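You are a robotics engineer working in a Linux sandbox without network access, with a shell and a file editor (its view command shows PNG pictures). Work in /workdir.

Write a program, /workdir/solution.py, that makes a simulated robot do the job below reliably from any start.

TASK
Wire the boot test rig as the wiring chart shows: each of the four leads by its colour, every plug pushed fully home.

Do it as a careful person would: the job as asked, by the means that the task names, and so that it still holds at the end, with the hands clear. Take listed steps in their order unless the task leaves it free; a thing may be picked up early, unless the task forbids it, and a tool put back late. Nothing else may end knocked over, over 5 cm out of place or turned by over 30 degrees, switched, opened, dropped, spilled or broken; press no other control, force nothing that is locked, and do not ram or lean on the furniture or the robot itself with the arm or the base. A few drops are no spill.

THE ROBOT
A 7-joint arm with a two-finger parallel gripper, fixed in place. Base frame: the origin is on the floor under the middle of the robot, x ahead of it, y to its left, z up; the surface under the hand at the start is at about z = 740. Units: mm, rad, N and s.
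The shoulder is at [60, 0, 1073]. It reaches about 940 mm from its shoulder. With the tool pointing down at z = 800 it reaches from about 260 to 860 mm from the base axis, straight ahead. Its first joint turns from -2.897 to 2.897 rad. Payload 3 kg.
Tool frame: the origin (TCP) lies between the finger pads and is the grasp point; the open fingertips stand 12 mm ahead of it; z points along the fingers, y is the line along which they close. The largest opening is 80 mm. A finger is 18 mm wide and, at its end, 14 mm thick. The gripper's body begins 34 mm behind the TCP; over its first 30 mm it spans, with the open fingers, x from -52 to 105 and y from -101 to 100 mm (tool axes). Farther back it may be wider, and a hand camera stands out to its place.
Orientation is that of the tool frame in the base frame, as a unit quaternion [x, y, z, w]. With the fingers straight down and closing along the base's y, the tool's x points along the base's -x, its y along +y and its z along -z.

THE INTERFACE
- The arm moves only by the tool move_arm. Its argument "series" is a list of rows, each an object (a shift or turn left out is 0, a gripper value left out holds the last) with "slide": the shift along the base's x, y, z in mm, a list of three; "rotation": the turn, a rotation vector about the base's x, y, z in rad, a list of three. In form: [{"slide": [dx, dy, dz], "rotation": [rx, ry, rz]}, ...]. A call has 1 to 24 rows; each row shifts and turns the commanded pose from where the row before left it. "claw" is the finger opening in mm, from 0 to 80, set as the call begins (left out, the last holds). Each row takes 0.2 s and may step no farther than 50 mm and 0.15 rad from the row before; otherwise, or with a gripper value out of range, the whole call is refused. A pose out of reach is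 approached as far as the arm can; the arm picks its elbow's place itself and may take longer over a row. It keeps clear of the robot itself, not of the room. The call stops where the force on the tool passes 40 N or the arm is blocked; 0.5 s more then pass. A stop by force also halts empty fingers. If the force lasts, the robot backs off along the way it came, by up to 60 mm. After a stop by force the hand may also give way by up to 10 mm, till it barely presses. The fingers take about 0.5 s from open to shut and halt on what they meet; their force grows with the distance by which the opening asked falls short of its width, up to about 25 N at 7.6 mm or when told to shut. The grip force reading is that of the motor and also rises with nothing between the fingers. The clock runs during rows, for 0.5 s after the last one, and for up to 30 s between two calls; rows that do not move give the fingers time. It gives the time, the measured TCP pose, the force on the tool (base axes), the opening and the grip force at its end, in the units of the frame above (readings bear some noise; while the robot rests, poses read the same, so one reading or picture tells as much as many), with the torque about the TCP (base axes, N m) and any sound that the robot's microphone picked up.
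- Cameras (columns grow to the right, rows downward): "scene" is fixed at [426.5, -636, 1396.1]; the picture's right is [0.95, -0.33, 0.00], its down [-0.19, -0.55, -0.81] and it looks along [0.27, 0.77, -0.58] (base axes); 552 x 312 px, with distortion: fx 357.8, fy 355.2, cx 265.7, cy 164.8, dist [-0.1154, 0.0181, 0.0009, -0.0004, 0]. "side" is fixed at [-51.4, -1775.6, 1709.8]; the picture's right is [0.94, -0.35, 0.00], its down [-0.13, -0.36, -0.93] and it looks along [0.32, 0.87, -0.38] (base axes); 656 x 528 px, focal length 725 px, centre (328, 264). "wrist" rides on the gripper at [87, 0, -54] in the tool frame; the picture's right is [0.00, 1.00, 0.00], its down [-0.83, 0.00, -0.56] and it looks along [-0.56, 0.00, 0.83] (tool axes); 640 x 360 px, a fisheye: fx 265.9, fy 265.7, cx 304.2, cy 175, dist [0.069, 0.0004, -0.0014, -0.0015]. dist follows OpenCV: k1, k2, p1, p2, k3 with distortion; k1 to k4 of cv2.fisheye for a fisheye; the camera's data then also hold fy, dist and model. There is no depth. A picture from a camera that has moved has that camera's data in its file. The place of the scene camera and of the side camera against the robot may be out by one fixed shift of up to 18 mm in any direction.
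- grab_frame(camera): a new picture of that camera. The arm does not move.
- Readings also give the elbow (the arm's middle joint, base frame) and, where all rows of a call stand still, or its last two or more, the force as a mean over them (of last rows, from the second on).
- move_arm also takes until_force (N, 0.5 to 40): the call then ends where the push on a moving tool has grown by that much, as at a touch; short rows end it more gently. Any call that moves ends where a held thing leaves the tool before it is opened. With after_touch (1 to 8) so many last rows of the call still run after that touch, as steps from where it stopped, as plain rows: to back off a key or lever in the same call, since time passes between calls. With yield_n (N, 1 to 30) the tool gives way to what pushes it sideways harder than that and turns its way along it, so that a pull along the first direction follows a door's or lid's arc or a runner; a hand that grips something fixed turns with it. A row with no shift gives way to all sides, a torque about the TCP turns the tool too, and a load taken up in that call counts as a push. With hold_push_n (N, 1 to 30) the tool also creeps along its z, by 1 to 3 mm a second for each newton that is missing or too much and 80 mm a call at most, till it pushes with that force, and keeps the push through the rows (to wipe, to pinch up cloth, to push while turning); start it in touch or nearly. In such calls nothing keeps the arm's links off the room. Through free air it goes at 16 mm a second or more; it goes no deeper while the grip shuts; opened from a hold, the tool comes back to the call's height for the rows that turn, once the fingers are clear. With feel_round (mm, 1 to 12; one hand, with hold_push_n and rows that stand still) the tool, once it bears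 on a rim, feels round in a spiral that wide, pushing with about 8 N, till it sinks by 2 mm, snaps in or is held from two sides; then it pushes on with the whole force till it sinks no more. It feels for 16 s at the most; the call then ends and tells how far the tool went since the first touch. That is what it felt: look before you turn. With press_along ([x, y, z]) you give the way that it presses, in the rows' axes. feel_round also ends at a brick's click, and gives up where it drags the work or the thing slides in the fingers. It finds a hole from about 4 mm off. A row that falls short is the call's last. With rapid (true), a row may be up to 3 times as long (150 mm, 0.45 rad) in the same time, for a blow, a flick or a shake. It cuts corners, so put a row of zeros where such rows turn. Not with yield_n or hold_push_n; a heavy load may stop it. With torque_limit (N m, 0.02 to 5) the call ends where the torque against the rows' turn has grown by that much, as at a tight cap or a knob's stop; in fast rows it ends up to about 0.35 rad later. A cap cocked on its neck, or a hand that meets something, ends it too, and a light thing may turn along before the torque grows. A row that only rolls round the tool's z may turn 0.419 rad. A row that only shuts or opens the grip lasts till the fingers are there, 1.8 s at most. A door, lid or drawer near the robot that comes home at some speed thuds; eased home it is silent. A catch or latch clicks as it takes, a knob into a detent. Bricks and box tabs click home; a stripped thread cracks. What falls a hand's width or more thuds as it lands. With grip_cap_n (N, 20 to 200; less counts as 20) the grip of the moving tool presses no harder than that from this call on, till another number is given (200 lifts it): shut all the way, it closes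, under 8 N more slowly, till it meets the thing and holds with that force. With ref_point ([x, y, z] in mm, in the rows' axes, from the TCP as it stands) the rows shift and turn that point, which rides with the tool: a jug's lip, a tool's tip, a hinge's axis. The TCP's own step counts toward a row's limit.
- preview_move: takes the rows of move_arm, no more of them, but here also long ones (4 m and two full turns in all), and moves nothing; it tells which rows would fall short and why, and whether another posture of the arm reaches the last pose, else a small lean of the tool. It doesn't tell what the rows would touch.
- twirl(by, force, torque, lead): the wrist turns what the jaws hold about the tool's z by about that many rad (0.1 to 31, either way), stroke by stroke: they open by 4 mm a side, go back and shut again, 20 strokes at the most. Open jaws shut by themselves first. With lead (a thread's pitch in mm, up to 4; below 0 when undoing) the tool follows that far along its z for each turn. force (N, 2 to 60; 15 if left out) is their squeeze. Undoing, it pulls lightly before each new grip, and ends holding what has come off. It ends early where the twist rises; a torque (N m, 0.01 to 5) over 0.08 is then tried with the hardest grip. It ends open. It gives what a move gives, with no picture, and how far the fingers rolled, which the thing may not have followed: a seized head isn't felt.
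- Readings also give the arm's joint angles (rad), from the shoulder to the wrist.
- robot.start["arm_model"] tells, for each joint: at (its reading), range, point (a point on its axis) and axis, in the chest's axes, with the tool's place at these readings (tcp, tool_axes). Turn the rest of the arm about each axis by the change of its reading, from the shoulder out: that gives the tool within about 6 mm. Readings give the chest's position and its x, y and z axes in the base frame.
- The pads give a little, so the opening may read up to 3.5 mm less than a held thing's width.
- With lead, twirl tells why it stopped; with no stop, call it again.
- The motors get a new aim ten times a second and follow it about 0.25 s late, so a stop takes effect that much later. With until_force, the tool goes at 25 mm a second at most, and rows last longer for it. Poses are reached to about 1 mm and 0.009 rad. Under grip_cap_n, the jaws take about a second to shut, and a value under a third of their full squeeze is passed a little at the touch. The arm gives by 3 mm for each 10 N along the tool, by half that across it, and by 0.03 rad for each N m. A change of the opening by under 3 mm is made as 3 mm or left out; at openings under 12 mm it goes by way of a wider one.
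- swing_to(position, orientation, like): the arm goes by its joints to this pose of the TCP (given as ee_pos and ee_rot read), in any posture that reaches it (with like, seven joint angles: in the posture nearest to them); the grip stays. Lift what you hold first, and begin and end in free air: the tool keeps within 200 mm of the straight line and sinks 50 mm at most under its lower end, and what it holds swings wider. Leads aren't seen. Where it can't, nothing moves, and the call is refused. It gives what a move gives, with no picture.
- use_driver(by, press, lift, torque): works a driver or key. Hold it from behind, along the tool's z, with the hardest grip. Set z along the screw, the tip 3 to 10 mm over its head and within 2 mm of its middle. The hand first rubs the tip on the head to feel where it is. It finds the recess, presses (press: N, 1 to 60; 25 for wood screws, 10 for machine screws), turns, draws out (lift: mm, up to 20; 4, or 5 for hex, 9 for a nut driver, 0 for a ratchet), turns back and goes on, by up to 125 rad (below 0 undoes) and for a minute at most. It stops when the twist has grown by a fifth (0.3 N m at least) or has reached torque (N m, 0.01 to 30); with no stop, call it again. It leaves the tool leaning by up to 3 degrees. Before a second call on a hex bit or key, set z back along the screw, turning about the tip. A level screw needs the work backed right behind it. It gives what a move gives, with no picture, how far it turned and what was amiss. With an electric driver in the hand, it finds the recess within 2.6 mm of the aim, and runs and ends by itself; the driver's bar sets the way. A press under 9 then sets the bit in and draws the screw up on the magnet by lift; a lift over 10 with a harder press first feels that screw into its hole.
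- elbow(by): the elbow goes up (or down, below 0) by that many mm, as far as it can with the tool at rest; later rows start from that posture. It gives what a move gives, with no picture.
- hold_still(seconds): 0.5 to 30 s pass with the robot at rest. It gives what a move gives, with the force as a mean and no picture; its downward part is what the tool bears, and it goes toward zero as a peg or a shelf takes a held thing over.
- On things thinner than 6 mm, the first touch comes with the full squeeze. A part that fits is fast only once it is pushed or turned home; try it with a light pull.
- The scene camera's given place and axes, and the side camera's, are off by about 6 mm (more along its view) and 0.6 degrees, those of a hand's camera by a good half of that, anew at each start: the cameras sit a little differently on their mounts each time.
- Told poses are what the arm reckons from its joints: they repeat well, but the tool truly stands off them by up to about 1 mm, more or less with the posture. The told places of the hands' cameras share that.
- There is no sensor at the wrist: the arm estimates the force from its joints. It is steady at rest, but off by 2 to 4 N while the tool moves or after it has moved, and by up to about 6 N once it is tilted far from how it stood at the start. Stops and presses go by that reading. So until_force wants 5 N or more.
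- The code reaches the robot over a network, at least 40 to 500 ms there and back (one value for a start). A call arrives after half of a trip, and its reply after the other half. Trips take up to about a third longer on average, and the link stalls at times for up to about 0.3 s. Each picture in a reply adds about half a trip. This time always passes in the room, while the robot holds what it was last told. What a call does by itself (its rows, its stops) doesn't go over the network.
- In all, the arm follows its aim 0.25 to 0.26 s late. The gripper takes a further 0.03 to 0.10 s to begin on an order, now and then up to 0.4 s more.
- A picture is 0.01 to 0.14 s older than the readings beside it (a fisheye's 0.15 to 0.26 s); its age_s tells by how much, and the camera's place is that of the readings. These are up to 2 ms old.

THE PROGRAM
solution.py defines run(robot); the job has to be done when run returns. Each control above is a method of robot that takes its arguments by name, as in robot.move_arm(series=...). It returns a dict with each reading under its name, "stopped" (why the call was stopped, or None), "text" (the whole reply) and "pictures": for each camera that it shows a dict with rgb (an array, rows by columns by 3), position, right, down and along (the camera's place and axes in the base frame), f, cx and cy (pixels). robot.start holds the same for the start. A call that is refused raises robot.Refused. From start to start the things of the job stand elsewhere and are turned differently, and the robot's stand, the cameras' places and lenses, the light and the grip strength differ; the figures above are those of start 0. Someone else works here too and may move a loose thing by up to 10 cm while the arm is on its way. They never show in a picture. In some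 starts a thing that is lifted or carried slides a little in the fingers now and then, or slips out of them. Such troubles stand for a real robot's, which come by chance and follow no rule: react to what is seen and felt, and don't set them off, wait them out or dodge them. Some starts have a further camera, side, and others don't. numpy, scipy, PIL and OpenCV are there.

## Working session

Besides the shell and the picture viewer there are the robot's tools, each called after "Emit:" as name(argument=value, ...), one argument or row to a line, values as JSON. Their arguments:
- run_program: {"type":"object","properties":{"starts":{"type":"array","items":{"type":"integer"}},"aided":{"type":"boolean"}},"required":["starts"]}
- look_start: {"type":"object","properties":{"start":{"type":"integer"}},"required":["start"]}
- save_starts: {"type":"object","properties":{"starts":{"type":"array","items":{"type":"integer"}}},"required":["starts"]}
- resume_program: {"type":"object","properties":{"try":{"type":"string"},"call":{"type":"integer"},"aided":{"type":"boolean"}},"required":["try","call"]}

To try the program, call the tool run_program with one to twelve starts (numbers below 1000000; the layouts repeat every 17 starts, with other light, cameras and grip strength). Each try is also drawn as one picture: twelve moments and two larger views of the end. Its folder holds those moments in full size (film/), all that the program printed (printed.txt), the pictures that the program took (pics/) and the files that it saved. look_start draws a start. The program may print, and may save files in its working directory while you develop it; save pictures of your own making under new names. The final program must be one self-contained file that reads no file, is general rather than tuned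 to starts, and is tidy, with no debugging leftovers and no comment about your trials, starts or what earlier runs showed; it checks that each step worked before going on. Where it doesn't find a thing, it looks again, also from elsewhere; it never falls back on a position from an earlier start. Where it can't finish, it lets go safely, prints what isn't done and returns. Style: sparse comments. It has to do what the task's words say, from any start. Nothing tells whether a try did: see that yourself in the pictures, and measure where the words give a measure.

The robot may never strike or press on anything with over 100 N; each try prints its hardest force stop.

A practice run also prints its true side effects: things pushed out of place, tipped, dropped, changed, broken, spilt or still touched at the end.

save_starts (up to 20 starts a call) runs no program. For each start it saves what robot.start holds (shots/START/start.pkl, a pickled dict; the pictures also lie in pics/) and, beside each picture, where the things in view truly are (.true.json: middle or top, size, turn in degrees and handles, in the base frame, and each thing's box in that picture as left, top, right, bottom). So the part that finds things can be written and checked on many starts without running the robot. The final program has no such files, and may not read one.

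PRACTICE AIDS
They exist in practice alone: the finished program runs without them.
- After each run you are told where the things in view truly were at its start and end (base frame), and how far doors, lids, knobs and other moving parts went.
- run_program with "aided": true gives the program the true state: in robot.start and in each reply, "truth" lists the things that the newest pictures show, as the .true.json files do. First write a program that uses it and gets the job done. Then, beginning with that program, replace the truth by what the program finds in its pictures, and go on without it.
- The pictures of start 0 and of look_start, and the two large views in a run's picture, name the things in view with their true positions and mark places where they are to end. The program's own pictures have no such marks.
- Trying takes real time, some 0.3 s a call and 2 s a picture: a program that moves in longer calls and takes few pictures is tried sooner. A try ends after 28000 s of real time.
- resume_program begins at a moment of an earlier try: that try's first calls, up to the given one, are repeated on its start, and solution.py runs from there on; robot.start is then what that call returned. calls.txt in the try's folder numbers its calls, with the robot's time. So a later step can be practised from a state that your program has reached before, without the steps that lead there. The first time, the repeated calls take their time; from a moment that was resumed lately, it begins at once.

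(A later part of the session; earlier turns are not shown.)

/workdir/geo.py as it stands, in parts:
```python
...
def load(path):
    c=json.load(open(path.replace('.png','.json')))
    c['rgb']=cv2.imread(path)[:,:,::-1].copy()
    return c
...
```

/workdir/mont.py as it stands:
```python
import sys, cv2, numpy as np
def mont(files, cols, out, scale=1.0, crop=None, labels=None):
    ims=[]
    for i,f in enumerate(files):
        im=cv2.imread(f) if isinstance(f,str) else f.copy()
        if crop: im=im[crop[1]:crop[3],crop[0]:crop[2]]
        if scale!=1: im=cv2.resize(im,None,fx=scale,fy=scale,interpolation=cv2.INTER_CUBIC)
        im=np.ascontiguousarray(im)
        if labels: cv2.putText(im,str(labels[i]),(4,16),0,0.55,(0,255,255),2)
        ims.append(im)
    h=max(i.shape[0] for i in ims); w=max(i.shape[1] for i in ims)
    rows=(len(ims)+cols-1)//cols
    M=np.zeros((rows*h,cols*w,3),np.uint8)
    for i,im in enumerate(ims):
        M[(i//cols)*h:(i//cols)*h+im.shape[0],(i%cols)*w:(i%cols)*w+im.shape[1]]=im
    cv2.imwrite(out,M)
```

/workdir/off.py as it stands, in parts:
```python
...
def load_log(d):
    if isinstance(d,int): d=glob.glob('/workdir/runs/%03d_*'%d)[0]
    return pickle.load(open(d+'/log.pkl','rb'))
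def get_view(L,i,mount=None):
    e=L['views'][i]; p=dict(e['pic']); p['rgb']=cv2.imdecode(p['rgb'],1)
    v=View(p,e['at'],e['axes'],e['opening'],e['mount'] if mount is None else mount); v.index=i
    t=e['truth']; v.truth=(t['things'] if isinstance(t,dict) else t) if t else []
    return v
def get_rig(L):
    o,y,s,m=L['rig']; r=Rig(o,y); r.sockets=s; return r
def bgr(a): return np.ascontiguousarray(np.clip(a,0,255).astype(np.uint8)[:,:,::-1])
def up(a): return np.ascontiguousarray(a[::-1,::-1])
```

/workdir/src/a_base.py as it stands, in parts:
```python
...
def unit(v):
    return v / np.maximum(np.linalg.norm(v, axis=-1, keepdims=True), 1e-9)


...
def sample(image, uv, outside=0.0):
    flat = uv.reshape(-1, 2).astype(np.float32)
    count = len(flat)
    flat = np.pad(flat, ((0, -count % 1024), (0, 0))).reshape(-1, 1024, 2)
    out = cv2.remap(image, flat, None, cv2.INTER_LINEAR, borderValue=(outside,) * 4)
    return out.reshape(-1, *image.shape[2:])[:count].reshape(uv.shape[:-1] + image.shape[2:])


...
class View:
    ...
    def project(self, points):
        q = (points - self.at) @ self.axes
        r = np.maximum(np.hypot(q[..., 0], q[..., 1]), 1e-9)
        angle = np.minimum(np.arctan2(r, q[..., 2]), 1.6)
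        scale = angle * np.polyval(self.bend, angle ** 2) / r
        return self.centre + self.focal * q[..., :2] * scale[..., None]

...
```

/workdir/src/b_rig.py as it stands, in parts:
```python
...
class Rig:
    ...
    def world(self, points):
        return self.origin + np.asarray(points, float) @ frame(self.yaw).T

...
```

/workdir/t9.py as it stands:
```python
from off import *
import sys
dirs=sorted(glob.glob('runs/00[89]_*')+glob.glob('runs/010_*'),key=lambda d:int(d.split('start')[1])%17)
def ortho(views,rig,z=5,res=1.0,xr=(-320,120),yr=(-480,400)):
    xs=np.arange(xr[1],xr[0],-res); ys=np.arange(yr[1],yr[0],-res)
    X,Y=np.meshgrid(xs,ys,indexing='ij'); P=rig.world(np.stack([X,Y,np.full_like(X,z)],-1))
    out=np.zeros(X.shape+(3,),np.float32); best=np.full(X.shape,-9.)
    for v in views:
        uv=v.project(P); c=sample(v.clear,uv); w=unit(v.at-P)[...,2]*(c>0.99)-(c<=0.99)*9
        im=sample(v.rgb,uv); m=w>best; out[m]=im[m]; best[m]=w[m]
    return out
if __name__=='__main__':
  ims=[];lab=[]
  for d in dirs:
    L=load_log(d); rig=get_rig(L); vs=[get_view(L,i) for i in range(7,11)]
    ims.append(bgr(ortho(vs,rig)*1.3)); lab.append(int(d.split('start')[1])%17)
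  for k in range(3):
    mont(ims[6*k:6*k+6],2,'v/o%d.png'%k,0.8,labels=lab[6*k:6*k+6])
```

```bash
cd /workdir && cat src/d_hand.py src/e_job.py src/z_dev.py
```

```text
# A plug is held with the hand leaning back, which keeps the gripper's body off the panels.
LEAN = np.radians(30)
# How far the TCP is behind the front of a held plug's body, and above its axis.
GRIP_BACK, GRIP_ABOVE = 24.5, 11.0
HIGH = 185.0


def tip_drop(pitch):
    """How far the fingertips reach below the TCP."""
    return 12 * np.cos(pitch) + 9 * abs(np.sin(pitch))


def grip_spot(plug):
    return plug.at + (PLUGS[plug.colour][0] / 2 - GRIP_BACK) * heading(plug.yaw)[:2]


def hand_points(opening):
    gap = opening / 2
    boxes = [((-22, -101, -64), (22, 101, -34)), ((-32, -101, -110), (32, 101, -64)),
             ((-53, -40, -90), (-30, 40, -47)), ((30, -24, -105), (108, 24, -52))]
    for side in (1, -1):
        boxes += [((-9, side * gap, -9), (9, side * (gap + 14), 12)),
                  ((-12, side * gap, -36), (12, side * (gap + 30), -9))]
    return np.concatenate([box_points(lo, hi, 9) for lo, hi in boxes])


class Hand:
    """The arm's moves at the rig. Places are in the rig's frame."""

    def __init__(self, arm, rig):
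        self.arm, self.rig = arm, rig
        self.ahead = heading(rig.yaw)
        self.seated = set()

    @property
    def at(self):
        return self.rig.local(self.arm.at)

    def pose(self, at, yaw, pitch):
        return self.rig.world(at), tool_axes(self.rig.yaw + yaw, pitch)

    def room(self, at, axes, opening):
        """The gap between the hand and the instruments with their seated plugs."""
        points = self.rig.local(at + hand_points(opening) @ axes.T)
        boxes = self.rig.housings(0)
        for name in self.seated:
            y = SOCKETS[name][1]
            boxes.append((np.array([-55, y - 9, 30]), np.array([0, y + 9, SOCKET_HEIGHT + 6])))
        return min(np.linalg.norm(np.maximum(np.maximum(lo - points, points - hi), 0), axis=1).min()
                   for lo, hi in boxes)

    def fits(self, at, yaw, pitch, opening, margin=5):
        pose = self.pose(at, yaw, pitch)
        return self.room(*pose, opening) > margin and self.arm.posture(*pose) is not None

    def travel(self, at, yaw, pitch, floor, opening=None):
        """Up, across and down, at the lowest height from floor on that clears the instruments."""
        arm = self.arm
        goal, axes = self.pose(at, yaw, pitch)
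        turn = Rotation.from_matrix(axes @ arm.aim.T).as_rotvec()
        for height in (floor, max(floor, 110), max(floor, 160)):
            ends = [np.array([*p[:2], max(p[2], self.rig.origin[2] + height)]) for p in (arm.aim_at, goal)]
            if all(self.room(ends[0] + t * (ends[1] - ends[0]), Rotation.from_rotvec(t * turn).as_matrix() @ arm.aim,
                             max(arm.opening, opening or 0)) > 5 for t in np.linspace(0, 1, 12)):
                break
        options = {} if opening is None else {"claw": float(opening)}
        if not arm.through([(ends[0], None), (ends[1], axes), (goal, None)], **options):
            raise Trouble("a move was stopped or fell short")

    def hover(self, at, yaw, pitch, opening):
        """Takes the empty hand to a pose by way of the free air over the instruments."""
        arm = self.arm
        if self.at[2] < HIGH - 10 and not arm.shift((HIGH - self.at[2]) * UP, step=48, rest=0):
            raise Trouble("the hand could not rise")
        there = arm.swing(*self.pose((*at[:2], max(at[2], HIGH)), yaw, pitch)) and at[2] >= HIGH
        if not there or abs(arm.opening - opening) > 2:
            self.travel(at, yaw, pitch, 0, opening)

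    def look_at(self, xy, height):
        """A picture from about straight above a spot, or from further back if that can't be."""
        for pitch in np.radians([-12, -4, 4, 12, -20, 20]):
            camera = np.array([xy[0] - height * np.tan(pitch + np.radians(22)), xy[1], height])
            at = camera - tool_axes(0, pitch) @ [87, 0, -54]
            if self.fits(at, 0.0, pitch, 80, 10):
                self.hover(at, 0.0, pitch, 80)
                return self.arm.look()
        if np.hypot(*xy) < 50:
            raise Trouble("no place to look from")
        return self.look_at(0.85 * np.asarray(xy), height)

    def pinch(self, xy, yaw, pitch, opening):
        """Lowers the fingertips until they touch the table, lifts them a little and shuts them."""
        arm, drop = self.arm, tip_drop(pitch)
        self.travel((*xy, drop + 8), yaw, pitch, 70, opening)
        arm.shift(-16 * UP, step=2, until_force=6.0)
        dbg("   touch", self.at[2] - drop)
        if not -5 < self.at[2] - drop < 2.5:
            raise Trouble("the fingers did not come down on the table")
        arm.shift(UP, rest=0)
        arm.grip(0)

    def holds(self, colour):
        return abs(self.arm.opening - PLUGS[colour][1] + 0.7) < 1.8

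    def tow(self, xy, yaw, goal, goal_yaw, lift):
        """Takes a cable between the fingertips and draws it to another place."""
        self.hover((*xy, 70), yaw, 0.0, 18)
        self.pinch(xy, yaw, 0.0, 18)
        try:
            if not 0.8 < self.arm.opening < 5.5:
                raise Trouble("the cable was missed")
            at, axes = self.pose((*goal, tip_drop(0) + 2), goal_yaw, 0.0)
            self.arm.through([(self.arm.aim_at + lift * UP, None), (at + lift * UP, axes), (at, None)], step=25)
        finally:
            self.arm.grip(18)

    def take(self, plug):
        opening = PLUGS[plug.colour][1] + 10
        self.pinch(grip_spot(plug), plug.yaw, LEAN, opening)
        if not self.holds(plug.colour):
            self.arm.grip(opening)
            raise Trouble(f"the {plug.colour} plug was missed")

    def lay(self, plug):
        """Puts the held plug down as given."""
        try:
            self.travel((*grip_spot(plug), tip_drop(LEAN) + 3), plug.yaw, LEAN, 70)
        finally:
            self.arm.grip(PLUGS[plug.colour][1] + 10)

    def mouth(self, colour, socket):
        """The hand's place and lean at which a held plug's tip meets its socket."""
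        tall = UNITS[SOCKETS[socket][0]][2] > 110
        extra = np.radians(3 * tall)
        tip = frame(0, extra) @ [GRIP_BACK + PLUGS[colour][2], 0, -GRIP_ABOVE]
        return self.rig.local(self.rig.sockets[socket]) - tip, LEAN + extra

    def push(self):
        """Pushes the held plug straight ahead; True if it snaps home."""
        self.arm.shift(36 * self.ahead, step=2, until_force=21.0)
        return self.arm.heard("snap")

    def insert(self, colour, socket):
        """Carries the held plug to its socket and pushes it home; it stays in the hand if that fails."""
        arm = self.arm
        mouth, lean = self.mouth(colour, socket)
        self.travel(mouth - [12, 0, 0], 0.0, lean, 72)
        if not self.holds(colour):
            raise Trouble(f"the {colour} plug slipped from the fingers")
        snapped = self.push()
        dbg("   INSERT", colour, socket, snapped, self.at - mouth)
        if not snapped and self.holds(colour):
            arm.shift(-5 * self.ahead, step=2.5)
            arm.send(arm.still(3), hold_push_n=26.0, feel_round=6.0, press_along=self.ahead.tolist())
            snapped = arm.heard("snap")
            dbg("   FEEL", colour, socket, snapped, self.at - mouth)
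        if not snapped:
            arm.shift(-25 * self.ahead, step=8)
            raise Trouble(f"the {colour} plug did not go into {socket}")
        self.seated.add(socket)
        self.leave(colour)

    def leave(self, colour):
        arm = self.arm
        arm.grip(PLUGS[colour][1] + 12)
        arm.through([(arm.aim_at + 25 * UP - 6 * self.ahead, None),
                     (arm.aim_at + (HIGH - self.at[2]) * UP - 45 * self.ahead, None)], rest=0)


# How far a wired lead's loop stands out from the panels, with room to spare.
LOOP_DEPTH = 150.0
STATIONS = [(-150, -430), (-150, -200), (-150, 20), (-150, 260), (-320, 260), (-320, -70), (-320, -400)]


def clutter(top, xy, yaw, inner, outer, ignore=None):
    """Whether anything lies where the two fingers would come down."""
    u, v = np.meshgrid(np.arange(-11, 15, 2.0), np.arange(inner, outer, 1.5))
    spots = np.stack([np.append(u, u), np.append(v, -v)], -1) @ frame(yaw)[:2, :2].T + xy
    return (sum(top.read(layer, spots) for name, layer in top.cover.items() if name != ignore) > 0.6).sum() > 2


class Job:
    """Chooses and makes one step after another, each from fresh pictures."""

    def __init__(self, hand):
        self.hand = hand
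        self.leads = {}
        self.expected = {}

    def open_sockets(self, colour):
        return [name for name in CHART[colour] if name not in self.hand.seated]

    def observe(self, colours):
        """Looks where the leads are expected, and then all over until each is seen whole."""
        top = TopView(self.hand.rig, (-470, -640), (110, 500), 1.0)
        stations, self.leads = list(STATIONS), {}
        while missing := [c for c in colours if c not in self.leads or not self.leads[c].whole]:
            hints = [c for c in missing if c in self.expected]
            if hints:
                spot = self.expected.pop(min(hints, key=lambda c: abs(self.expected[c][1] - self.hand.at[1])))
            elif stations:
                spot = stations.pop(np.linalg.norm(stations - self.hand.at[:2], axis=1).argmin())
            else:
                break
            top.add(self.hand.look_at(spot, 260))
            self.leads = {c: Lead(top, c, len(self.open_sockets(c))) for c in colours}
            for colour, lead in self.leads.items():
                # From far to one side the picture is too coarse to go by.
                lead.whole = lead.whole and np.percentile(top.read(top.sums[0], lead.line), 15) > 1e-4
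        self.leads = {c: lead for c, lead in self.leads.items() if lead.line is not None}
        for colour, lead in self.leads.items():
            self.expected[colour] = (lead.line.min(0) + lead.line.max(0)) / 2 - [15, 0]

    def in_the_way(self, colour, lead):
        """How far a lead has to go back to be clear of that colour's loop."""
        left, right = (SOCKETS[name][1] for name in CHART[colour])
        x, y = lead.line.T
        return max(np.max(x[(y < left + 45) & (y > right - 45)], initial=-1e3) + 26 + LOOP_DEPTH, 0)

    def can_take(self, top, plug, ignore=None):
        width, spot = PLUGS[plug.colour][1], grip_spot(plug)
        return (not clutter(top, spot, plug.yaw, width / 2 + 3.5, width / 2 + 19, ignore)
                and self.hand.fits((*spot, tip_drop(LEAN)), plug.yaw, LEAN, width + 10, 4))

    def cable_grips(self, lead, order):
        """The points of a lead where the fingers have room, each with the hand's heading."""
        for i in order:
            xy, way = lead.line[i], lead.line[i + 4] - lead.line[i - 4]
            yaw = wrap(2 * np.arctan2(way[1], way[0]) - 0.6) / 2 + 0.3
            level = np.ptp(lead.top.read(lead.top.mat, xy + np.outer([-22, 0, 22], heading(yaw + np.pi / 2)[:2]))) < 0.7
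            if level and not clutter(lead.top, xy, yaw, 7, 24) and self.hand.fits((*xy, 12), yaw, 0.0, 18):
                yield xy, yaw

    def pull_back(self, lead, by):
        """Draws a loose lead away from the panels by the middle of its cable."""
        count = len(lead.line)
        for xy, yaw in self.cable_grips(lead, sorted(range(22, count - 22, 3), key=lambda i: abs(i - count / 2))):
            for share, side in itertools.product((1, 0.8, 0.6), (0, -50, 50, -100, 100)):
                shift = np.array([share * max(-by, -440 - xy[0]), side])
                if shift[0] < -25 and self.hand.fits((*(xy + shift), 14), yaw, 0.0, 18):
                    dbg("   PULL", lead.colour, xy, np.degrees(yaw), by, shift)
                    self.expected[lead.colour] += shift
                    return self.hand.tow(xy, yaw, xy + shift, yaw, 5)
        raise Trouble(f"no room to pull the {lead.colour} lead back")

    def free_places(self, lead, plug):
        """Places nearby where a plug could lie and be taken from, the handiest first."""
        others = [p for p in lead.plugs if p is not plug]
        anchors = [p.at - 60 * heading(p.yaw)[:2] for p in others]
        anchors += [np.array([-75, SOCKETS[n][1]]) for n in CHART[lead.colour] if n in self.hand.seated]
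        options = []
        for x, y, yaw in itertools.product(range(-270, -80, 20), range(-460, 380, 20), np.radians(range(-60, 61, 30))):
            tail = np.array([x, y]) - 60 * heading(yaw)[:2]
            if all(70 < np.linalg.norm(tail - a) < LENGTHS[lead.colour] - 165 for a in anchors):
                cost = np.linalg.norm(plug.at - (x, y)) + 30 * abs(yaw) + 30 * abs(yaw - plug.yaw)
                options.append((cost + 2 * max(x + 170, 0), x, y, yaw))
        rest = ndimage.maximum_filter(sum(c for name, c in lead.top.cover.items() if name != lead.colour) > 0.6, 15)
        for _, x, y, yaw in sorted(options):
            place = Plug(lead.colour, (x, y), yaw, 0)
            bed = place.at + np.linspace(-40, 30, 15)[:, None] * heading(yaw)[:2]
            if (np.linalg.norm(place.at - plug.at) > 30 and not lead.top.read(rest, bed).any()
                    and self.can_take(lead.top, place, lead.colour)):
                yield place

    def shift_plug(self, lead, plug):
        """Moves a plug that can't be taken to a better place, by the cable behind it."""
        order = range(22, min(len(lead.line) - 5, 60), 3)
        if plug is not lead.plugs[0]:
            order = [len(lead.line) - 1 - i for i in order]
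        for xy, yaw in itertools.islice(self.cable_grips(lead, order), 3):
            for place in itertools.islice(self.free_places(lead, plug), 20):
                turn = place.yaw - plug.yaw
                goal = place.at + frame(turn)[:2, :2] @ (xy - plug.at)
                for start in (yaw, yaw - np.pi * np.sign(yaw)):
                    if (abs(start + turn) < 3 and self.hand.fits((*xy, 12), start, 0.0, 18)
                            and self.hand.fits((*goal, 14), start + turn, 0.0, 18)):
                        dbg("   SHIFT", lead.colour, xy, np.degrees(start), place.at, np.degrees(place.yaw))
                        return self.hand.tow(xy, start, goal, start + turn, 20)
        raise Trouble(f"no room to move the {lead.colour} plug")

    def next_lead(self):
        """A lead that lies on top, those in the middle of the mat first."""
        def rank(lead):
            others = [o for o in self.leads.values() if o is not lead]
            return (sum(lead.is_under(o) for o in others), lead.colour in ("black", "yellow"),
                    sum(self.in_the_way(lead.colour, o) > 0 for o in others))
        return min(self.leads.values(), key=rank)

    def first_end(self, lead):
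        """The plug, with its socket, whose move disturbs the other end least."""
        plugs, sockets = lead.left_to_right(), CHART[lead.colour]

        def rank(i):
            other = plugs[1 - i]
            spread = (SOCKETS[sockets[i]][1] - other.at[1]) * (1, -1)[i]
            return max(55 - spread, 0), other.at[0] > -80, spread
        first = min((0, 1), key=rank)
        return plugs[first], sockets[first], plugs[1 - first]

    def plug_in(self, lead, plug, socket):
        top = TopView(self.hand.rig, plug.at - 75, plug.at + 75, 0.5).add(self.hand.look_at(plug.at, 165))
        found = [p for p in top.plugs(lead.colour) if np.linalg.norm(p.at - plug.at) < 12]
        if not found or abs(wrap(found[0].yaw - plug.yaw)) > 0.4:
            raise Trouble(f"the {lead.colour} plug is no longer where it was seen")
        if not self.can_take(top, found[0]):
            return self.shift_plug(lead, plug)
        dbg("   TAKE", lead.colour, found[0].at, np.degrees(found[0].yaw), found[0].score, "to", socket)
        self.hand.take(found[0])
        self.expected[lead.colour] = (self.expected[lead.colour] + [-150, SOCKETS[socket][1]]) / 2
        try:
            self.hand.insert(lead.colour, socket)
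        except Trouble:
            if self.hand.arm.opening > 1:
                self.hand.lay(next(self.free_places(lead, plug), plug))
            raise

    def step(self):
        loose = [c for c in CHART if self.open_sockets(c)]
        begun = [c for c in loose if len(self.open_sockets(c)) == 1]
        self.observe(begun or loose)
        dbg("STATE t", self.hand.arm.reading["time"], len(self.hand.seated), {c: ([(p.at.round().tolist(), round(np.degrees(p.yaw)), round(float(p.score), 2)) for p in l.plugs], 2 * len(l.line), bool(l.whole)) for c, l in self.leads.items()})
        if not self.leads:
            raise Trouble("no loose lead is seen")
        lead = self.next_lead()
        if begun:
            if not lead.plugs:
                return self.pull_back(lead, 50)
            plug, socket = lead.plugs[0], self.open_sockets(lead.colour)[0]
            return self.plug_in(lead, plug, socket) if self.can_take(lead.top, plug) else self.shift_plug(lead, plug)
        for other in self.leads.values():
            if other is not lead and self.in_the_way(lead.colour, other) > 0:
                return self.pull_back(other, self.in_the_way(lead.colour, other) + 35)
        covered = max((self.in_the_way(c, lead) for c in CHART if c not in loose), default=0)
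        if covered > 25:
            return self.pull_back(lead, covered + 30)
        if not lead.whole:
            return self.pull_back(lead, max(lead.line[:, 0].max() + 120, 60))
        plug, socket, other = self.first_end(lead)
        stuck = [p for p in (plug, other) if not self.can_take(lead.top, p)]
        if other.at[0] > -80 or any(p.at[0] > -100 for p in stuck):
            return self.pull_back(lead, max(p.at[0] for p in lead.plugs) + 135)
        if plug in stuck:
            return self.shift_plug(lead, plug)
        self.plug_in(lead, plug, socket)


def run(robot):
    arm = Arm(robot)
    rig = find_rig(arm)
    _EXTRA['rig'] = (rig.origin, rig.yaw, rig.sockets, arm.mount)
    job = Job(Hand(arm, rig))
    troubles = 0
    for _ in range(22):
        if len(job.hand.seated) == 8 or troubles > 3:
            break
        try:
            job.step()
        except Trouble as trouble:
            troubles += 1
            dbg("   TROUBLE", trouble)
    for y in (211, 24, -130, -280):
        job.hand.hover((-30, y, 150), 0, np.radians(-4), 80)
        arm.look()
    print(len(job.hand.seated), troubles)


# ---- development wrapper ----
import pickle as _pk, time as _tm, traceback as _tb
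_LOG = []
def dbg(*a):
    with open('out.txt', 'a') as f:
        f.write(' '.join(str(np.round(x, 2)) if isinstance(x, (np.ndarray, float, np.floating)) else str(x) for x in a) + '\n')
_look, _send = Arm.look, Arm.send
def _dlook(self):
    r = self.robot.grab_frame(camera="wrist")
    p = dict(r["pictures"]["wrist"])
    v = View(p, self.at, self.axes, self.opening, self.mount)
    v.index = len(_LOG)
    v.truth = r.get('truth')
    p['rgb'] = cv2.imencode('.png', np.ascontiguousarray(p['rgb']))[1]
    _LOG.append(dict(pic=p, at=self.at, axes=self.axes, opening=self.opening, mount=self.mount.copy(), truth=r.get('truth'), time=self.reading['time']))
    dbg('      look', v.index)
    return v
def _dsend(self, rows, **o):
    ok = _send(self, rows, **o)
    l = self.reading
    extra = [x[:75] for x in l['text'].split('\n') if not x.startswith(('time', 'ee_', 'wrist_force', 'moment', 'gripper_', 'joint', 'elbow', 'chest', 'mean', 'stops so'))]
    e = Rotation.from_matrix(self.axes * [-1, 1, -1]).as_euler('ZYX', degrees=True).round(0)
    dbg('      move t', l['time'], l['ee_pos'], e * [1, -1, 1], 'F', l['wrist_force'], 'w', l['gripper_width'], l['gripper_force'], ok, {k: v for k, v in o.items() if k != 'press_along'}, extra, 'q', np.array(l['joint angles']).round(1).tolist())
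    return ok
_swing = Arm.swing
def _dswing(self, at, axes):
    ok = _swing(self, at, axes)
    dbg('      swing t', self.reading['time'], self.reading['ee_pos'], ok, 'q', np.array(self.reading['joint angles']).round(1).tolist())
    return ok
Arm.look, Arm.send, Arm.swing = _dlook, _dsend, _dswing
_run = run
_EXTRA = {}
def run(robot):
    t = _tm.time()
    try:
        _run(robot)
    except Exception:
        dbg(_tb.format_exc())
        raise
    finally:
        _pk.dump(dict(views=_LOG, **_EXTRA), open('log.pkl', 'wb'))
        dbg('real', _tm.time() - t, 'cpu', _tm.process_time())
```

```bash
cd /workdir && ls runs | tail -8; for d in runs/013*; do echo == $d; grep -v '      look \|move t\|swing t\|touch ' $d/out.txt | cut -c1-330; done
```

```text
010_start33
011_start1
011_start10
012_start16
013_start0
013_start1
013_start4
013_start9
== runs/013_start0
STATE t 47.3 0 {'red': ([([-53.0, 63.0], -13, 0.63), ([-85.0, -65.0], -15, 0.58)], 368, True), 'black': ([([-62.0, 228.0], 14, 0.65), ([-32.0, 123.0], 15, 0.56)], 350, True), 'yellow': ([([-13.0, -403.0], -28, 0.64)], 328, False), 'white': ([([-159.0, -19.0], 25, 0.75), ([-72.0, -200.0], 24, 0.71)], 442, True)}
   PULL red [-202.59   45.49] 64.02 124.51 [-124.51    0.  ]
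STATE t 102.6 0 {'red': ([([-192.0, -13.0], 5, 0.65), ([-182.0, 79.0], -6, 0.65)], 360, True), 'black': ([([-61.0, 228.0], 15, 0.7), ([-33.0, 121.0], 13, 0.65)], 348, True), 'yellow': ([([-14.0, -405.0], -30, 0.54)], 330, False), 'white': ([([-248.0, 1.0], 53, 0.71), ([-72.0, -199.0], 24, 0.66)], 440, True)}
   PULL yellow [-129.2  -315.65] 63.82 212.1 [-212.1    0. ]
STATE t 134.6 0 {'red': ([([-183.0, 78.0], -7, 0.59), ([-190.0, -13.0], 7, 0.49)], 362, True), 'black': ([([-61.0, 228.0], 15, 0.75), ([-33.0, 121.0], 13, 0.66)], 350, True), 'yellow': ([([-224.0, -388.0], -19, 0.6), ([-153.0, -265.0], -21, 0.52)], 388, True), 'white': ([([-248.0, 2.0], 53, 0.69), ([-72.0, -200.0], 22, 0.63)], 4
   PULL yellow [-327.82 -290.96] 52.42 54.73 [-54.73   0.  ]
STATE t 164.7 0 {'red': ([([-182.0, 79.0], -7, 0.6), ([-190.0, -13.0], 6, 0.56)], 362, True), 'black': ([([-61.0, 229.0], 15, 0.75), ([-33.0, 122.0], 13, 0.65)], 350, True), 'yellow': ([([-271.0, -377.0], -17, 0.61), ([-209.0, -265.0], -21, 0.43)], 384, True), 'white': ([([-248.0, 2.0], 54, 0.69), ([-71.0, -202.0], 22, 0.62)], 4
   TAKE white [ -73.5  -199.12] 24.58 0.86 to dock USB
   INSERT white dock USB True [ 9.27 -0.09  0.05]
STATE t 191.1 1 {'white': ([([-250.0, -26.0], 106, 0.67)], 414, True)}
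STATE t 193.0 1 {'white': ([([-250.0, -26.0], 106, 0.69)], 432, True)}
STATE t 194.8 1 {'white': ([([-250.0, -27.0], 106, 0.67)], 442, True)}
STATE t 196.5 1 {'white': ([([-250.0, -26.0], 106, 0.68)], 446, True)}
real 271.1 cpu 35.77
== runs/013_start1
STATE t 55.8 0 {'red': ([([-62.0, 131.0], -13, 0.75), ([-98.0, 4.0], -17, 0.72)], 364, True), 'black': ([([-120.0, 184.0], -5, 0.78), ([-108.0, 292.0], -4, 0.57)], 354, True), 'yellow': ([([-69.0, -190.0], 12, 0.71), ([-36.0, -336.0], 12, 0.68)], 390, True), 'white': ([([-115.0, 73.0], -3, 0.8), ([-131.0, -127.0], -4, 0.7)], 440
   PULL yellow [-190.53 -291.23] 101.28 172.3 [-172.3    0. ]
STATE t 92.5 0 {'red': ([([-97.0, 5.0], -15, 0.7), ([-73.0, 131.0], -17, 0.58)], 356, True), 'black': ([([-109.0, 292.0], -4, 0.79), ([-121.0, 182.0], -7, 0.7)], 352, True), 'yellow': ([([-206.0, -334.0], 9, 0.69), ([-232.0, -216.0], -1, 0.61)], 386, True), 'white': ([([-130.0, -129.0], -7, 0.8), ([-114.0, 73.0], -2, 0.65)], 442
   TAKE white [-115.5    72.75] -3.72 0.89 to boot USB
   INSERT white boot USB True [8.5  0.35 0.29]
STATE t 123.5 1 {'white': ([([-131.0, -129.0], -4, 0.81)], 440, True)}
   TAKE white [-131.62 -127.12] -2.29 0.89 to dock USB
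   INSERT white dock USB True [ 9.37 -0.09  0.44]
STATE t 158.1 2 {'red': ([([-62.0, 130.0], -14, 0.76), ([-98.0, 3.0], -17, 0.72)], 366, True), 'black': ([([-121.0, 183.0], -6, 0.85), ([-110.0, 294.0], -2, 0.81)], 346, True), 'yellow': ([([-207.0, -335.0], 9, 0.72), ([-231.0, -216.0], 0, 0.66)], 390, True)}
   PULL black [-250.94  233.3 ] 84.01 97.7 [-97.7   0. ]
STATE t 193.1 2 {'red': ([([-62.0, 130.0], -14, 0.77), ([-98.0, 3.0], -17, 0.72)], 366, True), 'black': ([([-222.0, 181.0], -5, 0.82), ([-204.0, 286.0], -7, 0.78)], 348, True), 'yellow': ([([-207.0, -334.0], 9, 0.72), ([-231.0, -216.0], -1, 0.66)], 386, True)}
   TAKE red [-63.37 130.24] -14.58 0.89 to supply +
   INSERT red supply + False [ 5.32  0.19 -0.09]
   FEEL red supply + True [12.62  0.21  1.71]
STATE t 230.9 3 {'red': ([([-93.0, 12.0], -59, 0.71)], 374, True)}
   TAKE red [-94.25  16.32] -59.14 0.87 to boot IN+
   INSERT red boot IN+ True [ 1.097e+01  3.600e-01 -1.000e-02]
STATE t 267.4 4 {'black': ([([-204.0, 286.0], -7, 0.83), ([-222.0, 181.0], -5, 0.79)], 346, True), 'yellow': ([([-207.0, -334.0], 9, 0.73), ([-231.0, -216.0], 0, 0.67)], 388, True)}
   TAKE black [-221.24  181.22] -4.56 0.91 to boot IN-
   INSERT black boot IN- True [10.87  0.28 -1.48]
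STATE t 300.5 5 {'black': ([([-179.0, 243.0], 87, 0.83)], 276, True)}
   TAKE black [-179.25  241.12] 88.57 0.92 to supply -
   INSERT black supply - False [ 3.31  0.32 -0.49]
   FEEL black supply - True [11.11  0.53  1.41]
STATE t 340.0 6 {'yellow': ([([-206.0, -334.0], 9, 0.72), ([-231.0, -216.0], -1, 0.67)], 388, True)}
   SHIFT yellow [-277.81 -216.  ] -0.0 [-250. -240.] 30.0
STATE t 362.8 6 {'yellow': ([([-252.0, -241.0], 30, 0.73), ([-206.0, -338.0], 44, 0.7)], 384, True)}
   TAKE yellow [-252.14 -241.12] 29.43 0.92 to boot SENSE
   TROUBLE the fingers did not come down on the table
STATE t 382.2 6 {'yellow': ([([-251.0, -241.0], 30, 0.74), ([-206.0, -337.0], 44, 0.71)], 384, True)}
   TAKE yellow [-251.8  -241.12] 29.43 0.92 to boot SENSE
   TROUBLE the fingers did not come down on the table
STATE t 402.4 6 {'yellow': ([([-251.0, -241.0], 30, 0.74), ([-206.0, -337.0], 44, 0.71)], 384, True)}
   TAKE yellow [-252.05 -241.  ] 29.43 0.92 to boot SENSE
   TROUBLE the fingers did not come down on the table
STATE t 423.9 6 {'yellow': ([([-252.0, -241.0], 30, 0.74), ([-206.0, -337.0], 44, 0.69)], 384, True)}
   TAKE yellow [-251.89 -241.12] 29.43 0.92 to boot SENSE
   TROUBLE the fingers did not come down on the table
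real 478.01 cpu 33.18
== runs/013_start4
STATE t 42.2 0 {'red': ([([-60.0, 55.0], -5, 0.73), ([-75.0, -76.0], -8, 0.5)], 368, True), 'black': ([([-107.0, 113.0], -31, 0.82), ([-49.0, 208.0], -29, 0.73)], 348, True), 'yellow': ([([-89.0, -150.0], 24, 0.66), ([-30.0, -288.0], 21, 0.63)], 388, True), 'white': ([([-75.0, -229.0], 1, 0.79), ([-78.0, -30.0], 1, 0.75)], 442, 
   PULL red [-201.7    27.88] 67.67 149.44 [-149.44    0.  ]
STATE t 69.8 0 {'red': ([([-202.0, -50.0], -2, 0.71), ([-210.0, 52.0], -8, 0.61)], 362, True), 'black': ([([-47.0, 206.0], -30, 0.77), ([-105.0, 112.0], -33, 0.65)], 350, True), 'yellow': ([([-89.0, -149.0], 24, 0.72), ([-40.0, -293.0], 19, 0.56)], 378, True), 'white': ([([-74.0, -230.0], -1, 0.78), ([-90.0, -28.0], 3, 0.71)], 4
   PULL black [-193.07  228.43] 57.37 88.07 [-88.07   0.  ]
STATE t 95.3 0 {'red': ([([-201.0, -50.0], -3, 0.72), ([-209.0, 52.0], -7, 0.63)], 364, True), 'black': ([([-128.0, 228.0], -17, 0.73), ([-173.0, 142.0], -15, 0.69)], 348, True), 'yellow': ([([-89.0, -150.0], 23, 0.74), ([-46.0, -296.0], 18, 0.51)], 370, True), 'white': ([([-74.0, -230.0], -1, 0.78), ([-89.0, -28.0], 3, 0.75)], 
   TAKE black [-173.56  142.18] -15.16 0.9 to boot IN-
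   INSERT black boot IN- True [11.19  0.23 -0.19]
STATE t 121.9 1 {'black': ([([-121.0, 224.0], 58, 0.74)], 328, True)}
   TAKE black [-122.    223.75] 58.28 0.91 to supply -
   INSERT black supply - False [ 4.53  0.12 -1.15]
   FEEL black supply - True [12.53 -0.37  1.85]
STATE t 158.9 2 {'red': ([([-201.0, -50.0], -2, 0.72), ([-209.0, 53.0], -5, 0.69)], 362, True), 'yellow': ([([-89.0, -150.0], 23, 0.73), ([-43.0, -294.0], 19, 0.5)], 372, True), 'white': ([([-74.0, -230.0], -1, 0.79), ([-90.0, -28.0], 3, 0.77)], 442, True)}
   PULL white [-179.26 -229.96] -11.49 135.44 [-135.44    0.  ]
STATE t 182.1 2 {'red': ([([-201.0, -50.0], 3, 0.72), ([-210.0, 54.0], -5, 0.69)], 362, True), 'yellow': ([([-163.0, -274.0], 28, 0.83), ([-255.0, -172.0], 23, 0.73)], 384, True), 'white': ([([-211.0, -238.0], -2, 0.74), ([-139.0, -36.0], 10, 0.7)], 442, True)}
   PULL white [-311.62 -129.86] 58.23 71.19 [-71.19   0.  ]
STATE t 204.9 2 {'red': ([([-230.0, -66.0], 2, 0.79), ([-209.0, 54.0], -3, 0.67)], 366, True), 'yellow': ([([-255.0, -171.0], 23, 0.73), ([-160.0, -274.0], 27, 0.7)], 388, True), 'white': ([([-200.0, -55.0], -1, 0.77), ([-245.0, -222.0], 1, 0.74)], 442, True)}
   SHIFT yellow [-296.19 -189.27] 23.64 [-210. -160.] 30.0
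STATE t 227.7 2 {'red': ([([-230.0, -66.0], 2, 0.78), ([-209.0, 54.0], -4, 0.7)], 366, True), 'yellow': ([([-161.0, -274.0], 28, 0.69), ([-209.0, -159.0], 24, 0.63)], 388, True), 'white': ([([-200.0, -55.0], -2, 0.78), ([-245.0, -222.0], 1, 0.72)], 440, True)}
   TAKE yellow [-162.29 -273.88] 28.57 0.91 to meter V
   INSERT yellow meter V True [13.17 -0.2  -0.55]
STATE t 255.2 3 {'yellow': ([([-211.0, -136.0], 49, 0.62)], 388, True)}
   TAKE yellow [-211.28 -136.76] 48.85 0.81 to boot SENSE
   INSERT yellow boot SENSE True [11.74  0.46 -0.62]
STATE t 281.8 4 {'red': ([([-230.0, -68.0], -2, 0.78), ([-209.0, 52.0], -7, 0.76)], 366, True), 'white': ([([-201.0, -57.0], -4, 0.82), ([-246.0, -223.0], -1, 0.66)], 438, True)}
STATE t 284.0 4 {'red': ([([-230.0, -68.0], -2, 0.78), ([-209.0, 52.0], -7, 0.76)], 366, True), 'white': ([([-201.0, -57.0], -4, 0.82), ([-246.0, -223.0], -1, 0.66)], 438, True)}
STATE t 286.1 4 {'red': ([([-230.0, -68.0], -2, 0.78), ([-209.0, 52.0], -7, 0.76)], 366, True), 'white': ([([-201.0, -57.0], -4, 0.82), ([-246.0, -223.0], -1, 0.66)], 438, True)}
STATE t 287.9 4 {'red': ([([-230.0, -68.0], -2, 0.77), ([-209.0, 52.0], -7, 0.75)], 366, True), 'white': ([([-201.0, -57.0], -4, 0.81), ([-246.0, -223.0], -1, 0.65)], 438, True)}
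real 390.16 cpu 37.55
== runs/013_start9
STATE t 43.2 0 {'red': ([([-59.0, 30.0], 14, 0.6), ([-28.0, -96.0], 13, 0.58)], 368, True), 'black': ([([-99.0, 310.0], 13, 0.68), ([-75.0, 203.0], 12, 0.66)], 350, True), 'yellow': ([([-23.0, -339.0], 36, 0.51), ([65.0, -463.0], 33, 0.44)], 394, True), 'white': ([([-94.0, -220.0], 1, 0.67), ([-102.0, -19.0], 3, 0.66)], 440, Tru
   PULL black [-205.67  191.92] -48.38 135.1 [-135.1    0. ]
STATE t 70.9 0 {'red': ([([-27.0, -98.0], 12, 0.71), ([-60.0, 31.0], 16, 0.68)], 366, True), 'black': ([([-224.0, 280.0], -1, 0.77), ([-206.0, 182.0], 1, 0.65)], 348, True), 'yellow': ([([-24.0, -339.0], 36, 0.68), ([63.0, -463.0], 33, 0.55)], 388, True), 'white': ([([-103.0, -20.0], 4, 0.72), ([-94.0, -223.0], -3, 0.42)], 440, 
   PULL red [-181.83  -68.24] 107.13 107.56 [-107.56    0.  ]
STATE t 101.5 0 {'red': ([([-162.0, 9.0], 3, 0.63), ([-134.0, -104.0], 6, 0.6)], 368, True), 'black': ([([-223.0, 281.0], -1, 0.76), ([-206.0, 182.0], 1, 0.67)], 348, True), 'yellow': ([([-24.0, -340.0], 36, 0.69), ([63.0, -464.0], 33, 0.55)], 388, True), 'white': ([([-100.0, -19.0], 3, 0.64), ([-96.0, -216.0], 7, 0.52)], 442, T
   SHIFT red [-207.26    6.  ] 1.05 [-190.   20.] 30.0
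STATE t 130.8 0 {'red': ([([-134.0, -105.0], 16, 0.6), ([-190.0, 18.0], 25, 0.58)], 366, True), 'black': ([([-224.0, 280.0], -1, 0.78), ([-207.0, 182.0], 1, 0.69)], 348, True), 'yellow': ([([-24.0, -340.0], 36, 0.69), ([63.0, -464.0], 33, 0.55)], 388, True), 'white': ([([-101.0, -19.0], 4, 0.63), ([-95.0, -216.0], 7, 0.53)], 442
   TAKE red [-190.81   16.99] 24.01 0.88 to supply +
   INSERT red supply + False [ 5.07  0.17 -0.44]
   FEEL red supply + True [12.57 -0.43  1.86]
STATE t 164.5 1 {'red': ([([-145.0, -38.0], -90, 0.62)], 328, True)}
   SHIFT red [-144.      7.42] 89.59 [-170.  100.] -30.0
STATE t 187.2 1 {'red': ([([-187.0, 92.0], -65, 0.7)], 382, True)}
   SHIFT red [-206.13  133.26] -63.45 [-170.  120.] -30.0
STATE t 207.3 1 {'red': ([([-175.0, 111.0], -52, 0.67)], 374, True)}
   SHIFT red [-201.81  146.71] -52.26 [-170.  160.] 0.0
STATE t 227.8 1 {'red': ([([-188.0, 134.0], -45, 0.65)], 366, True)}
STATE t 229.7 1 {'red': ([([-188.0, 134.0], -45, 0.64)], 366, True)}
STATE t 231.6 1 {'red': ([([-188.0, 134.0], -45, 0.64)], 366, True)}
STATE t 233.4 1 {'red': ([([-188.0, 134.0], -45, 0.65)], 366, True)}
real 312.33 cpu 33.24
```

```bash
cd /workdir && cat off.py t15.py; cat t12.py | head -50
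```

```text
import pickle, glob, sys, time
from mont import mont
for _f in sorted(glob.glob('/workdir/src/[a-m]_*.py')):
    exec(compile(open(_f).read(), _f, 'exec'))
def load_log(d):
    if isinstance(d,int): d=glob.glob('/workdir/runs/%03d_*'%d)[0]
    return pickle.load(open(d+'/log.pkl','rb'))
def get_view(L,i,mount=None):
    e=L['views'][i]; p=dict(e['pic']); p['rgb']=cv2.imdecode(p['rgb'],1)
    v=View(p,e['at'],e['axes'],e['opening'],e['mount'] if mount is None else mount); v.index=i
    t=e['truth']; v.truth=(t['things'] if isinstance(t,dict) else t) if t else []
    return v
def get_rig(L):
    o,y,s,m=L['rig']; r=Rig(o,y); r.sockets=s; return r
def bgr(a): return np.ascontiguousarray(np.clip(a,0,255).astype(np.uint8)[:,:,::-1])
def up(a): return np.ascontiguousarray(a[::-1,::-1])
from t9 import *
class R: 
    start=pickle.load(open('shots/1/start.pkl','rb'))
    def grab_frame(s,camera): return s.start
arm=Arm(R())
for n,d in enumerate(dirs):
    L=load_log(d); rig=get_rig(L); t0=time.time()
    T=TopView(rig,(-470,-640),(110,500),1.)
    for i in range(7,11): T.add(get_view(L,i))
    t1=time.time()
    job=Job(Hand(arm,rig)); job.leads={c:Lead(T,c,2) for c in CHART}; t2=time.time()
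    s=''
    for c,l in job.leads.items():
        s+=' %s %s %d %s under%s take%s'%(c,l.whole,2*len(l.line),'%.0e'%T.read(T.sums[0],l.line).min(),[o[0] for o in CHART if o!=c and l.is_under(o)],[int(job.can_take(T,p)) for p in l.plugs])
        if l.whole: a,b=l.left_to_right(); s+='' if a.at[1]>b.at[1] else ' SWAP'
    print(n,'%.1f %.1f %.1f'%(t1-t0,t2-t1,time.time()-t2),job.next_lead().colour,s)
from t9 import *
def paint(T):
    im=np.zeros(T.seen.shape+(3,),np.float32)+np.where(T.seen,40+30*T.mat,0)[...,None]
    for k,c in dict(red=(255,0,0),black=(0,120,255),yellow=(255,220,0),white=(255,255,255)).items():
        a=T.cover[k][...,None]; im=im*(1-a)+a*np.float32(c)
    return im
def px(T,xy): 
    r=(np.asarray(xy)[:2]-T.lo)/T.step; return int(round(r[1])),int(round(r[0]))
def truth_plugs(L,rig,idx):
    P={}
    for i in idx:
        for t in get_view(L,i).truth:
            if 'plug' in t['name']: P[tuple(t['centre'])]=(t['name'].split()[0],rig.local(t['centre'])[:2],np.radians(t['yaw']+90))
    return list(P.values())
if __name__=='__main__':
  ims=[];lab=[];E=[]
  for n,d in enumerate(dirs):
    L=load_log(d); rig=get_rig(L); vs=[get_view(L,i) for i in range(7,11)]
    t0=time.time(); T=TopView(rig,vs,(-320,-600),(110,440),1.0); t1=time.time()
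    im=np.ascontiguousarray(paint(T)); tp=truth_plugs(L,rig,range(7,11)); s=''; lines={}
    for c in LEAD_COLOURS:
        P=T.plugs(c); s+=' '+c[0]+str([round(float(p.score),2) for p in P])
        l=T.trace(c,P[:2])
        if l is not None:
            lines[c]=l; s+=str(2*len(l)); cv2.polylines(im,[np.int32([px(T,q) for q in l])],False,(255,0,255),1)
        for p in P:
            cv2.arrowedLine(im,px(T,p.at),px(T,p.at+35*heading(p.yaw)[:2]),(0,255,0),1)
            m=min([q for q in tp if q[0]==c],key=lambda q:np.linalg.norm(q[1]-p.at)); e=(p.at-m[1])@frame(m[2])[:2,:2]
            E.append((n,c,*e,np.degrees(wrap(p.yaw-m[2]))))
            if np.abs(e).max()>4 or abs(E[-1][-1])>6: s+='!'+str(np.round(E[-1][2:],1))
    for a,b in itertools.permutations(lines,2):
        if T.lies_on(a,b,lines):
            g=np.linalg.norm(lines[a][:,None]-lines[b],axis=-1); m=np.concatenate([lines[a][g.min(1)<2.5],lines[b][g.min(0)<2.5]])
            s+=' %s>%s %.2f'%(a,b,T.read(T.cover[a]-T.cover[b],m).mean())
    print(n,'%.1f %.1f'%(t1-t0,time.time()-t1),s)
    ims.append(bgr(up(im))); lab.append(n)
  for c in LEAD_COLOURS:
    a=np.array([e[2:] for e in E if e[1]==c]); print(c,np.median(a,0).round(2),np.percentile(np.abs(a-np.median(a,0)),90,axis=0).round(2))
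  for k in range(2): mont(ims[9*k:9*k+9],2,'v/o%d.png'%k,0.65,labels=lab[9*k:9*k+9])
```

```bash
cd /workdir && grep -h TROUBLE runs/013*/out.txt | sort | uniq -c; grep -A12 'TAKE yellow' runs/013_start1/out.txt | head -24 | cut -c1-300; grep -B2 -A2 'force' runs/013_start4/out.txt | grep -v until_force | grep -B2 -A2 'False' | cut -c1-330 | head -40
```

```text
      4    TROUBLE no room to move the red plug
      8    TROUBLE no room to move the white plug
      4    TROUBLE the fingers did not come down on the table
   TAKE yellow [-252.14 -241.12] 29.43 0.92 to boot SENSE
      move t 372.3 [469.5, 9.0, 765.7] [29. 30.  0.] F [-2.1, 1.2, 1.0] w 20.0 0.2 True {'claw': 20.5} [] q [-0.9, 0.7, 0.7, 2.8, 0.0, -0.6, -0.9]
      move t 373.8 [469.7, 9.7, 764.0] [29. 30.  0.] F [-0.7, -1.3, 0.2] w 20.0 0.0 False {'until_force': 6.0} ['out of reach, approached as far as the arm can: row 3 (row 3: joint 6 at it'] q [-0.9, 0.7, 0.7, 2.8, 0.1, -0.6, -1.0]
   touch 7.01
   TROUBLE the fingers did not come down on the table
      move t 375.8 [469.1, 8.9, 926.0] [29. 30.  0.] F [-2.2, -0.6, -1.2] w 20.0 0.0 True {} [] q [-2.1, 0.4, 1.9, 2.9, -0.6, -0.0, -0.2]
      swing t 380.1 [456.9, -72.4, 931.5] True q [-0.2, -0.1, 0.1, 2.6, -0.0, 0.9, -0.1]
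      move t 382.2 [456.9, -72.5, 931.4] [ -0. -12.   0.] F [-1.4, -0.2, 0.9] w 80.1 0.1 True {'claw': 80.0} [] q [-0.2, -0.1, 0.1, 2.6, -0.0, 0.9, -0.1]
      look 37
STATE t 382.2 6 {'yellow': ([([-251.0, -241.0], 30, 0.74), ([-206.0, -337.0], 44, 0.71)], 384, True)}
      swing t 384.7 [523.7, 14.9, 927.0] True q [0.0, 0.1, 0.0, 2.3, 0.0, 0.9, 0.0]
      move t 386.9 [523.3, 14.0, 836.3] [ -0. -12.  -0.] F [-0.2, -1.6, -1.1] w 80.1 0.1 True {'claw': 80.0} [] q [0.0, 0.3, 0.0, 2.4, 0.0, 0.7, 0.0]
      look 38
   TAKE yellow [-251.8  -241.12] 29.43 0.92 to boot SENSE
      move t 391.5 [470.3, 9.2, 765.5] [29. 30. -0.] F [-0.8, -1.4, -1.4] w 21.1 0.1 True {'claw': 20.5} [] q [-0.9, 0.7, 0.7, 2.8, 0.0, -0.6, -0.9]
      move t 393.7 [469.9, 9.7, 759.8] [29. 30.  1.] F [-1.6, -2.5, -1.5] w 21.1 0.0 False {'until_force': 6.0} ['out of reach, approached as far as the arm can: row 6 (row 6: joint 6 at it'] q [-0.9, 0.7, 0.7, 2.8, 0.1, -0.6, -1.0]
   touch 2.81
   TROUBLE the fingers did not come down on the table
      move t 395.6 [469.6, 8.8, 926.2] [29. 30.  1.] F [-3.6, -1.8, -0.8] w 21.1 0.1 True {} [] q [-2.1, 0.4, 1.9, 2.9, -0.5, -0.0, -0.3]
      swing t 400.3 [457.6, -71.1, 931.6] True q [-0.2, -0.1, 0.1, 2.5, -0.0, 0.9, -0.1]
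      move t 402.4 [457.6, -71.2, 931.6] [ -0. -12.  -0.] F [-1.1, 0.2, 0.5] w 79.8 0.0 True {'claw': 80.0} [] q [-0.2, -0.1, 0.1, 2.5, -0.0, 0.9, -0.1]
      look 39
STATE t 402.4 6 {'yellow': ([([-251.0, -241.0], 30, 0.74), ([-206.0, -337.0], 44, 0.71)], 384, True)}
      swing t 405.9 [523.0, 13.3, 927.5] True q [-0.1, 0.1, 0.2, 2.3, -0.0, 0.9, 0.0]
      move t 135.3 [603.5, 470.4, 758.2] [58. 30.  0.] F [0.2, -1.4, 1.1] w 9.9 28.7 True {'claw': 0.0} [] q [0.4, 0.9, 0.3, 1.8, -0.2, -0.0, -0.3]
      move t 138.6 [682.5, 421.0, 792.8] [-0. 33.  0.] F [0.1, -1.1, 0.4] w 9.9 29.1 True {} [] q [1.1, 1.0, -0.6, 1.6, 0.2, 0.2, 0.7]
   INSERT black supply - False [ 4.53  0.12 -1.15]
      move t 143.1 [693.8, 420.2, 792.1] [-0. 33.  0.] F [-0.4, -1.4, -0.9] w 9.9 28.8 True {} [] q [1.1, 1.0, -0.6, 1.6, 0.2, 0.2, 0.7]
--
```

```bash
cd /workdir && ls runs/013_start0 runs/013_start0/film | head -40; python3 -c "
import pickle
s=pickle.load(open('shots/1/start.pkl','rb'))
print(s['arm_model'])
"
```

```text
runs/013_start0:
calls.txt
film
film.png
log.pkl
out.txt
pics
printed.txt
solution.py

runs/013_start0/film:
00_0s.png
01_20s.png
02_33s.png
03_53s.png
04_71s.png
05_86s.png
06_106s.png
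07_118s.png
08_143s.png
09_170s.png
10_191s.png
11_214s.png
{'at': [1.10985, -0.11572, 0.00942, 2.07363, 0.00122, 1.18333, 1.11893], 'range': [[-2.86234, 2.86234], [-1.72788, 1.72788], [-2.86234, 2.86234], [0.10472, 3.03687], [-2.86234, 2.86234], [-0.57596, 3.12414], [-3.64774, 2.07694]], 'point': [[60.0, 0.0, 0.0], [60.0, 0.0, 0.0], [43.8, -32.7, 313.9], [79.5, 41.1, 323.4], [248.3, 389.0, 254.8], [248.3, 389.0, 254.8], [286.8, 468.2, 147.9]], 'axis': [[0.0, 0.0, 1.0], [-0.8956, 0.4448, 0.0], [-0.0514, -0.1034, 0.9933], [-0.8998, 0.4364, -0.0011], [0.4044, 0.833, -0.3776], [-0.8996, 0.4368, 0.0], [0.0002, 0.0003, -1.0]], 'slides': [False, False, False, False, False, False, False], 'tcp': [286.8, 468.2, 47.9], 'tool_axes': [[-1.0, 0.0002, -0.0002], [0.0002, 1.0, 0.0003], [0.0002, 0.0003, -1.0]]}
```

```bash
cd /workdir && cat t9.py mont.py; ls runs/013_start0/pics | tail -5; cat > tv.py <<'E'
# tv.py run view_indices... : ortho mosaics of views
from t9 import *
def mosaic(L,rig,idx,lo=(-470,-640),hi=(110,500),step=1.0,h=4.):
    x,y=np.meshgrid(np.arange(lo[0],hi[0],step),np.arange(lo[1],hi[1],step),indexing='ij')
    P=rig.world(np.stack([x,y,np.full_like(x,h)],-1)); acc=0;W=1e-12
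    for i in idx:
        v=get_view(L,i); uv=v.project(P); s=v.at-P
        w=(sample(v.clear,uv)>0.99)*(unit(s)[...,2]>0.4)*(100*s[...,2]/(s**2).sum(-1))**6
        acc=acc+sample(v.rgb,uv)*w[...,None]; W=W+w
    return bgr(up(acc/W[...,None]*1.3))
if __name__=='__main__':
    ims=[];lab=[]
    for a in sys.argv[1:]:
        d,ii=a.split(':'); L=load_log(glob.glob('runs/'+d)[0]); rig=get_rig(L); n=len(L['views'])
        ims.append(mosaic(L,rig,[int(i)%n for i in ii.split(',')])); lab.append(a)
    mont(ims,2 if len(ims)>1 else 1,'v/tv.png',0.75 if len(ims)>1 else 1.2,labels=lab)
E
python3 tv.py 013_start0:-5,-6 013_start4:-5,-6 013_start9:-5,-6 013_start1:-5,-6,-7
```

```text
from off import *
import sys
dirs=sorted(glob.glob('runs/00[89]_*')+glob.glob('runs/010_*'),key=lambda d:int(d.split('start')[1])%17)
def ortho(views,rig,z=5,res=1.0,xr=(-320,120),yr=(-480,400)):
    xs=np.arange(xr[1],xr[0],-res); ys=np.arange(yr[1],yr[0],-res)
    X,Y=np.meshgrid(xs,ys,indexing='ij'); P=rig.world(np.stack([X,Y,np.full_like(X,z)],-1))
    out=np.zeros(X.shape+(3,),np.float32); best=np.full(X.shape,-9.)
    for v in views:
        uv=v.project(P); c=sample(v.clear,uv); w=unit(v.at-P)[...,2]*(c>0.99)-(c<=0.99)*9
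        im=sample(v.rgb,uv); m=w>best; out[m]=im[m]; best[m]=w[m]
    return out
if __name__=='__main__':
  ims=[];lab=[]
  for d in dirs:
    L=load_log(d); rig=get_rig(L); vs=[get_view(L,i) for i in range(7,11)]
    ims.append(bgr(ortho(vs,rig)*1.3)); lab.append(int(d.split('start')[1])%17)
  for k in range(3):
    mont(ims[6*k:6*k+6],2,'v/o%d.png'%k,0.8,labels=lab[6*k:6*k+6])
import sys, cv2, numpy as np
def mont(files, cols, out, scale=1.0, crop=None, labels=None):
    ims=[]
    for i,f in enumerate(files):
        im=cv2.imread(f) if isinstance(f,str) else f.copy()
        if crop: im=im[crop[1]:crop[3],crop[0]:crop[2]]
        if scale!=1: im=cv2.resize(im,None,fx=scale,fy=scale,interpolation=cv2.INTER_CUBIC)
        im=np.ascontiguousarray(im)
        if labels: cv2.putText(im,str(labels[i]),(4,16),0,0.55,(0,255,255),2)
        ims.append(im)
    h=max(i.shape[0] for i in ims); w=max(i.shape[1] for i in ims)
    rows=(len(ims)+cols-1)//cols
    M=np.zeros((rows*h,cols*w,3),np.uint8)
    for i,im in enumerate(ims):
        M[(i//cols)*h:(i//cols)*h+im.shape[0],(i%cols)*w:(i%cols)*w+im.shape[1]]=im
    cv2.imwrite(out,M)
156_wrist.png
160_wrist.json
160_wrist.png
165_wrist.json
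165_wrist.png
```

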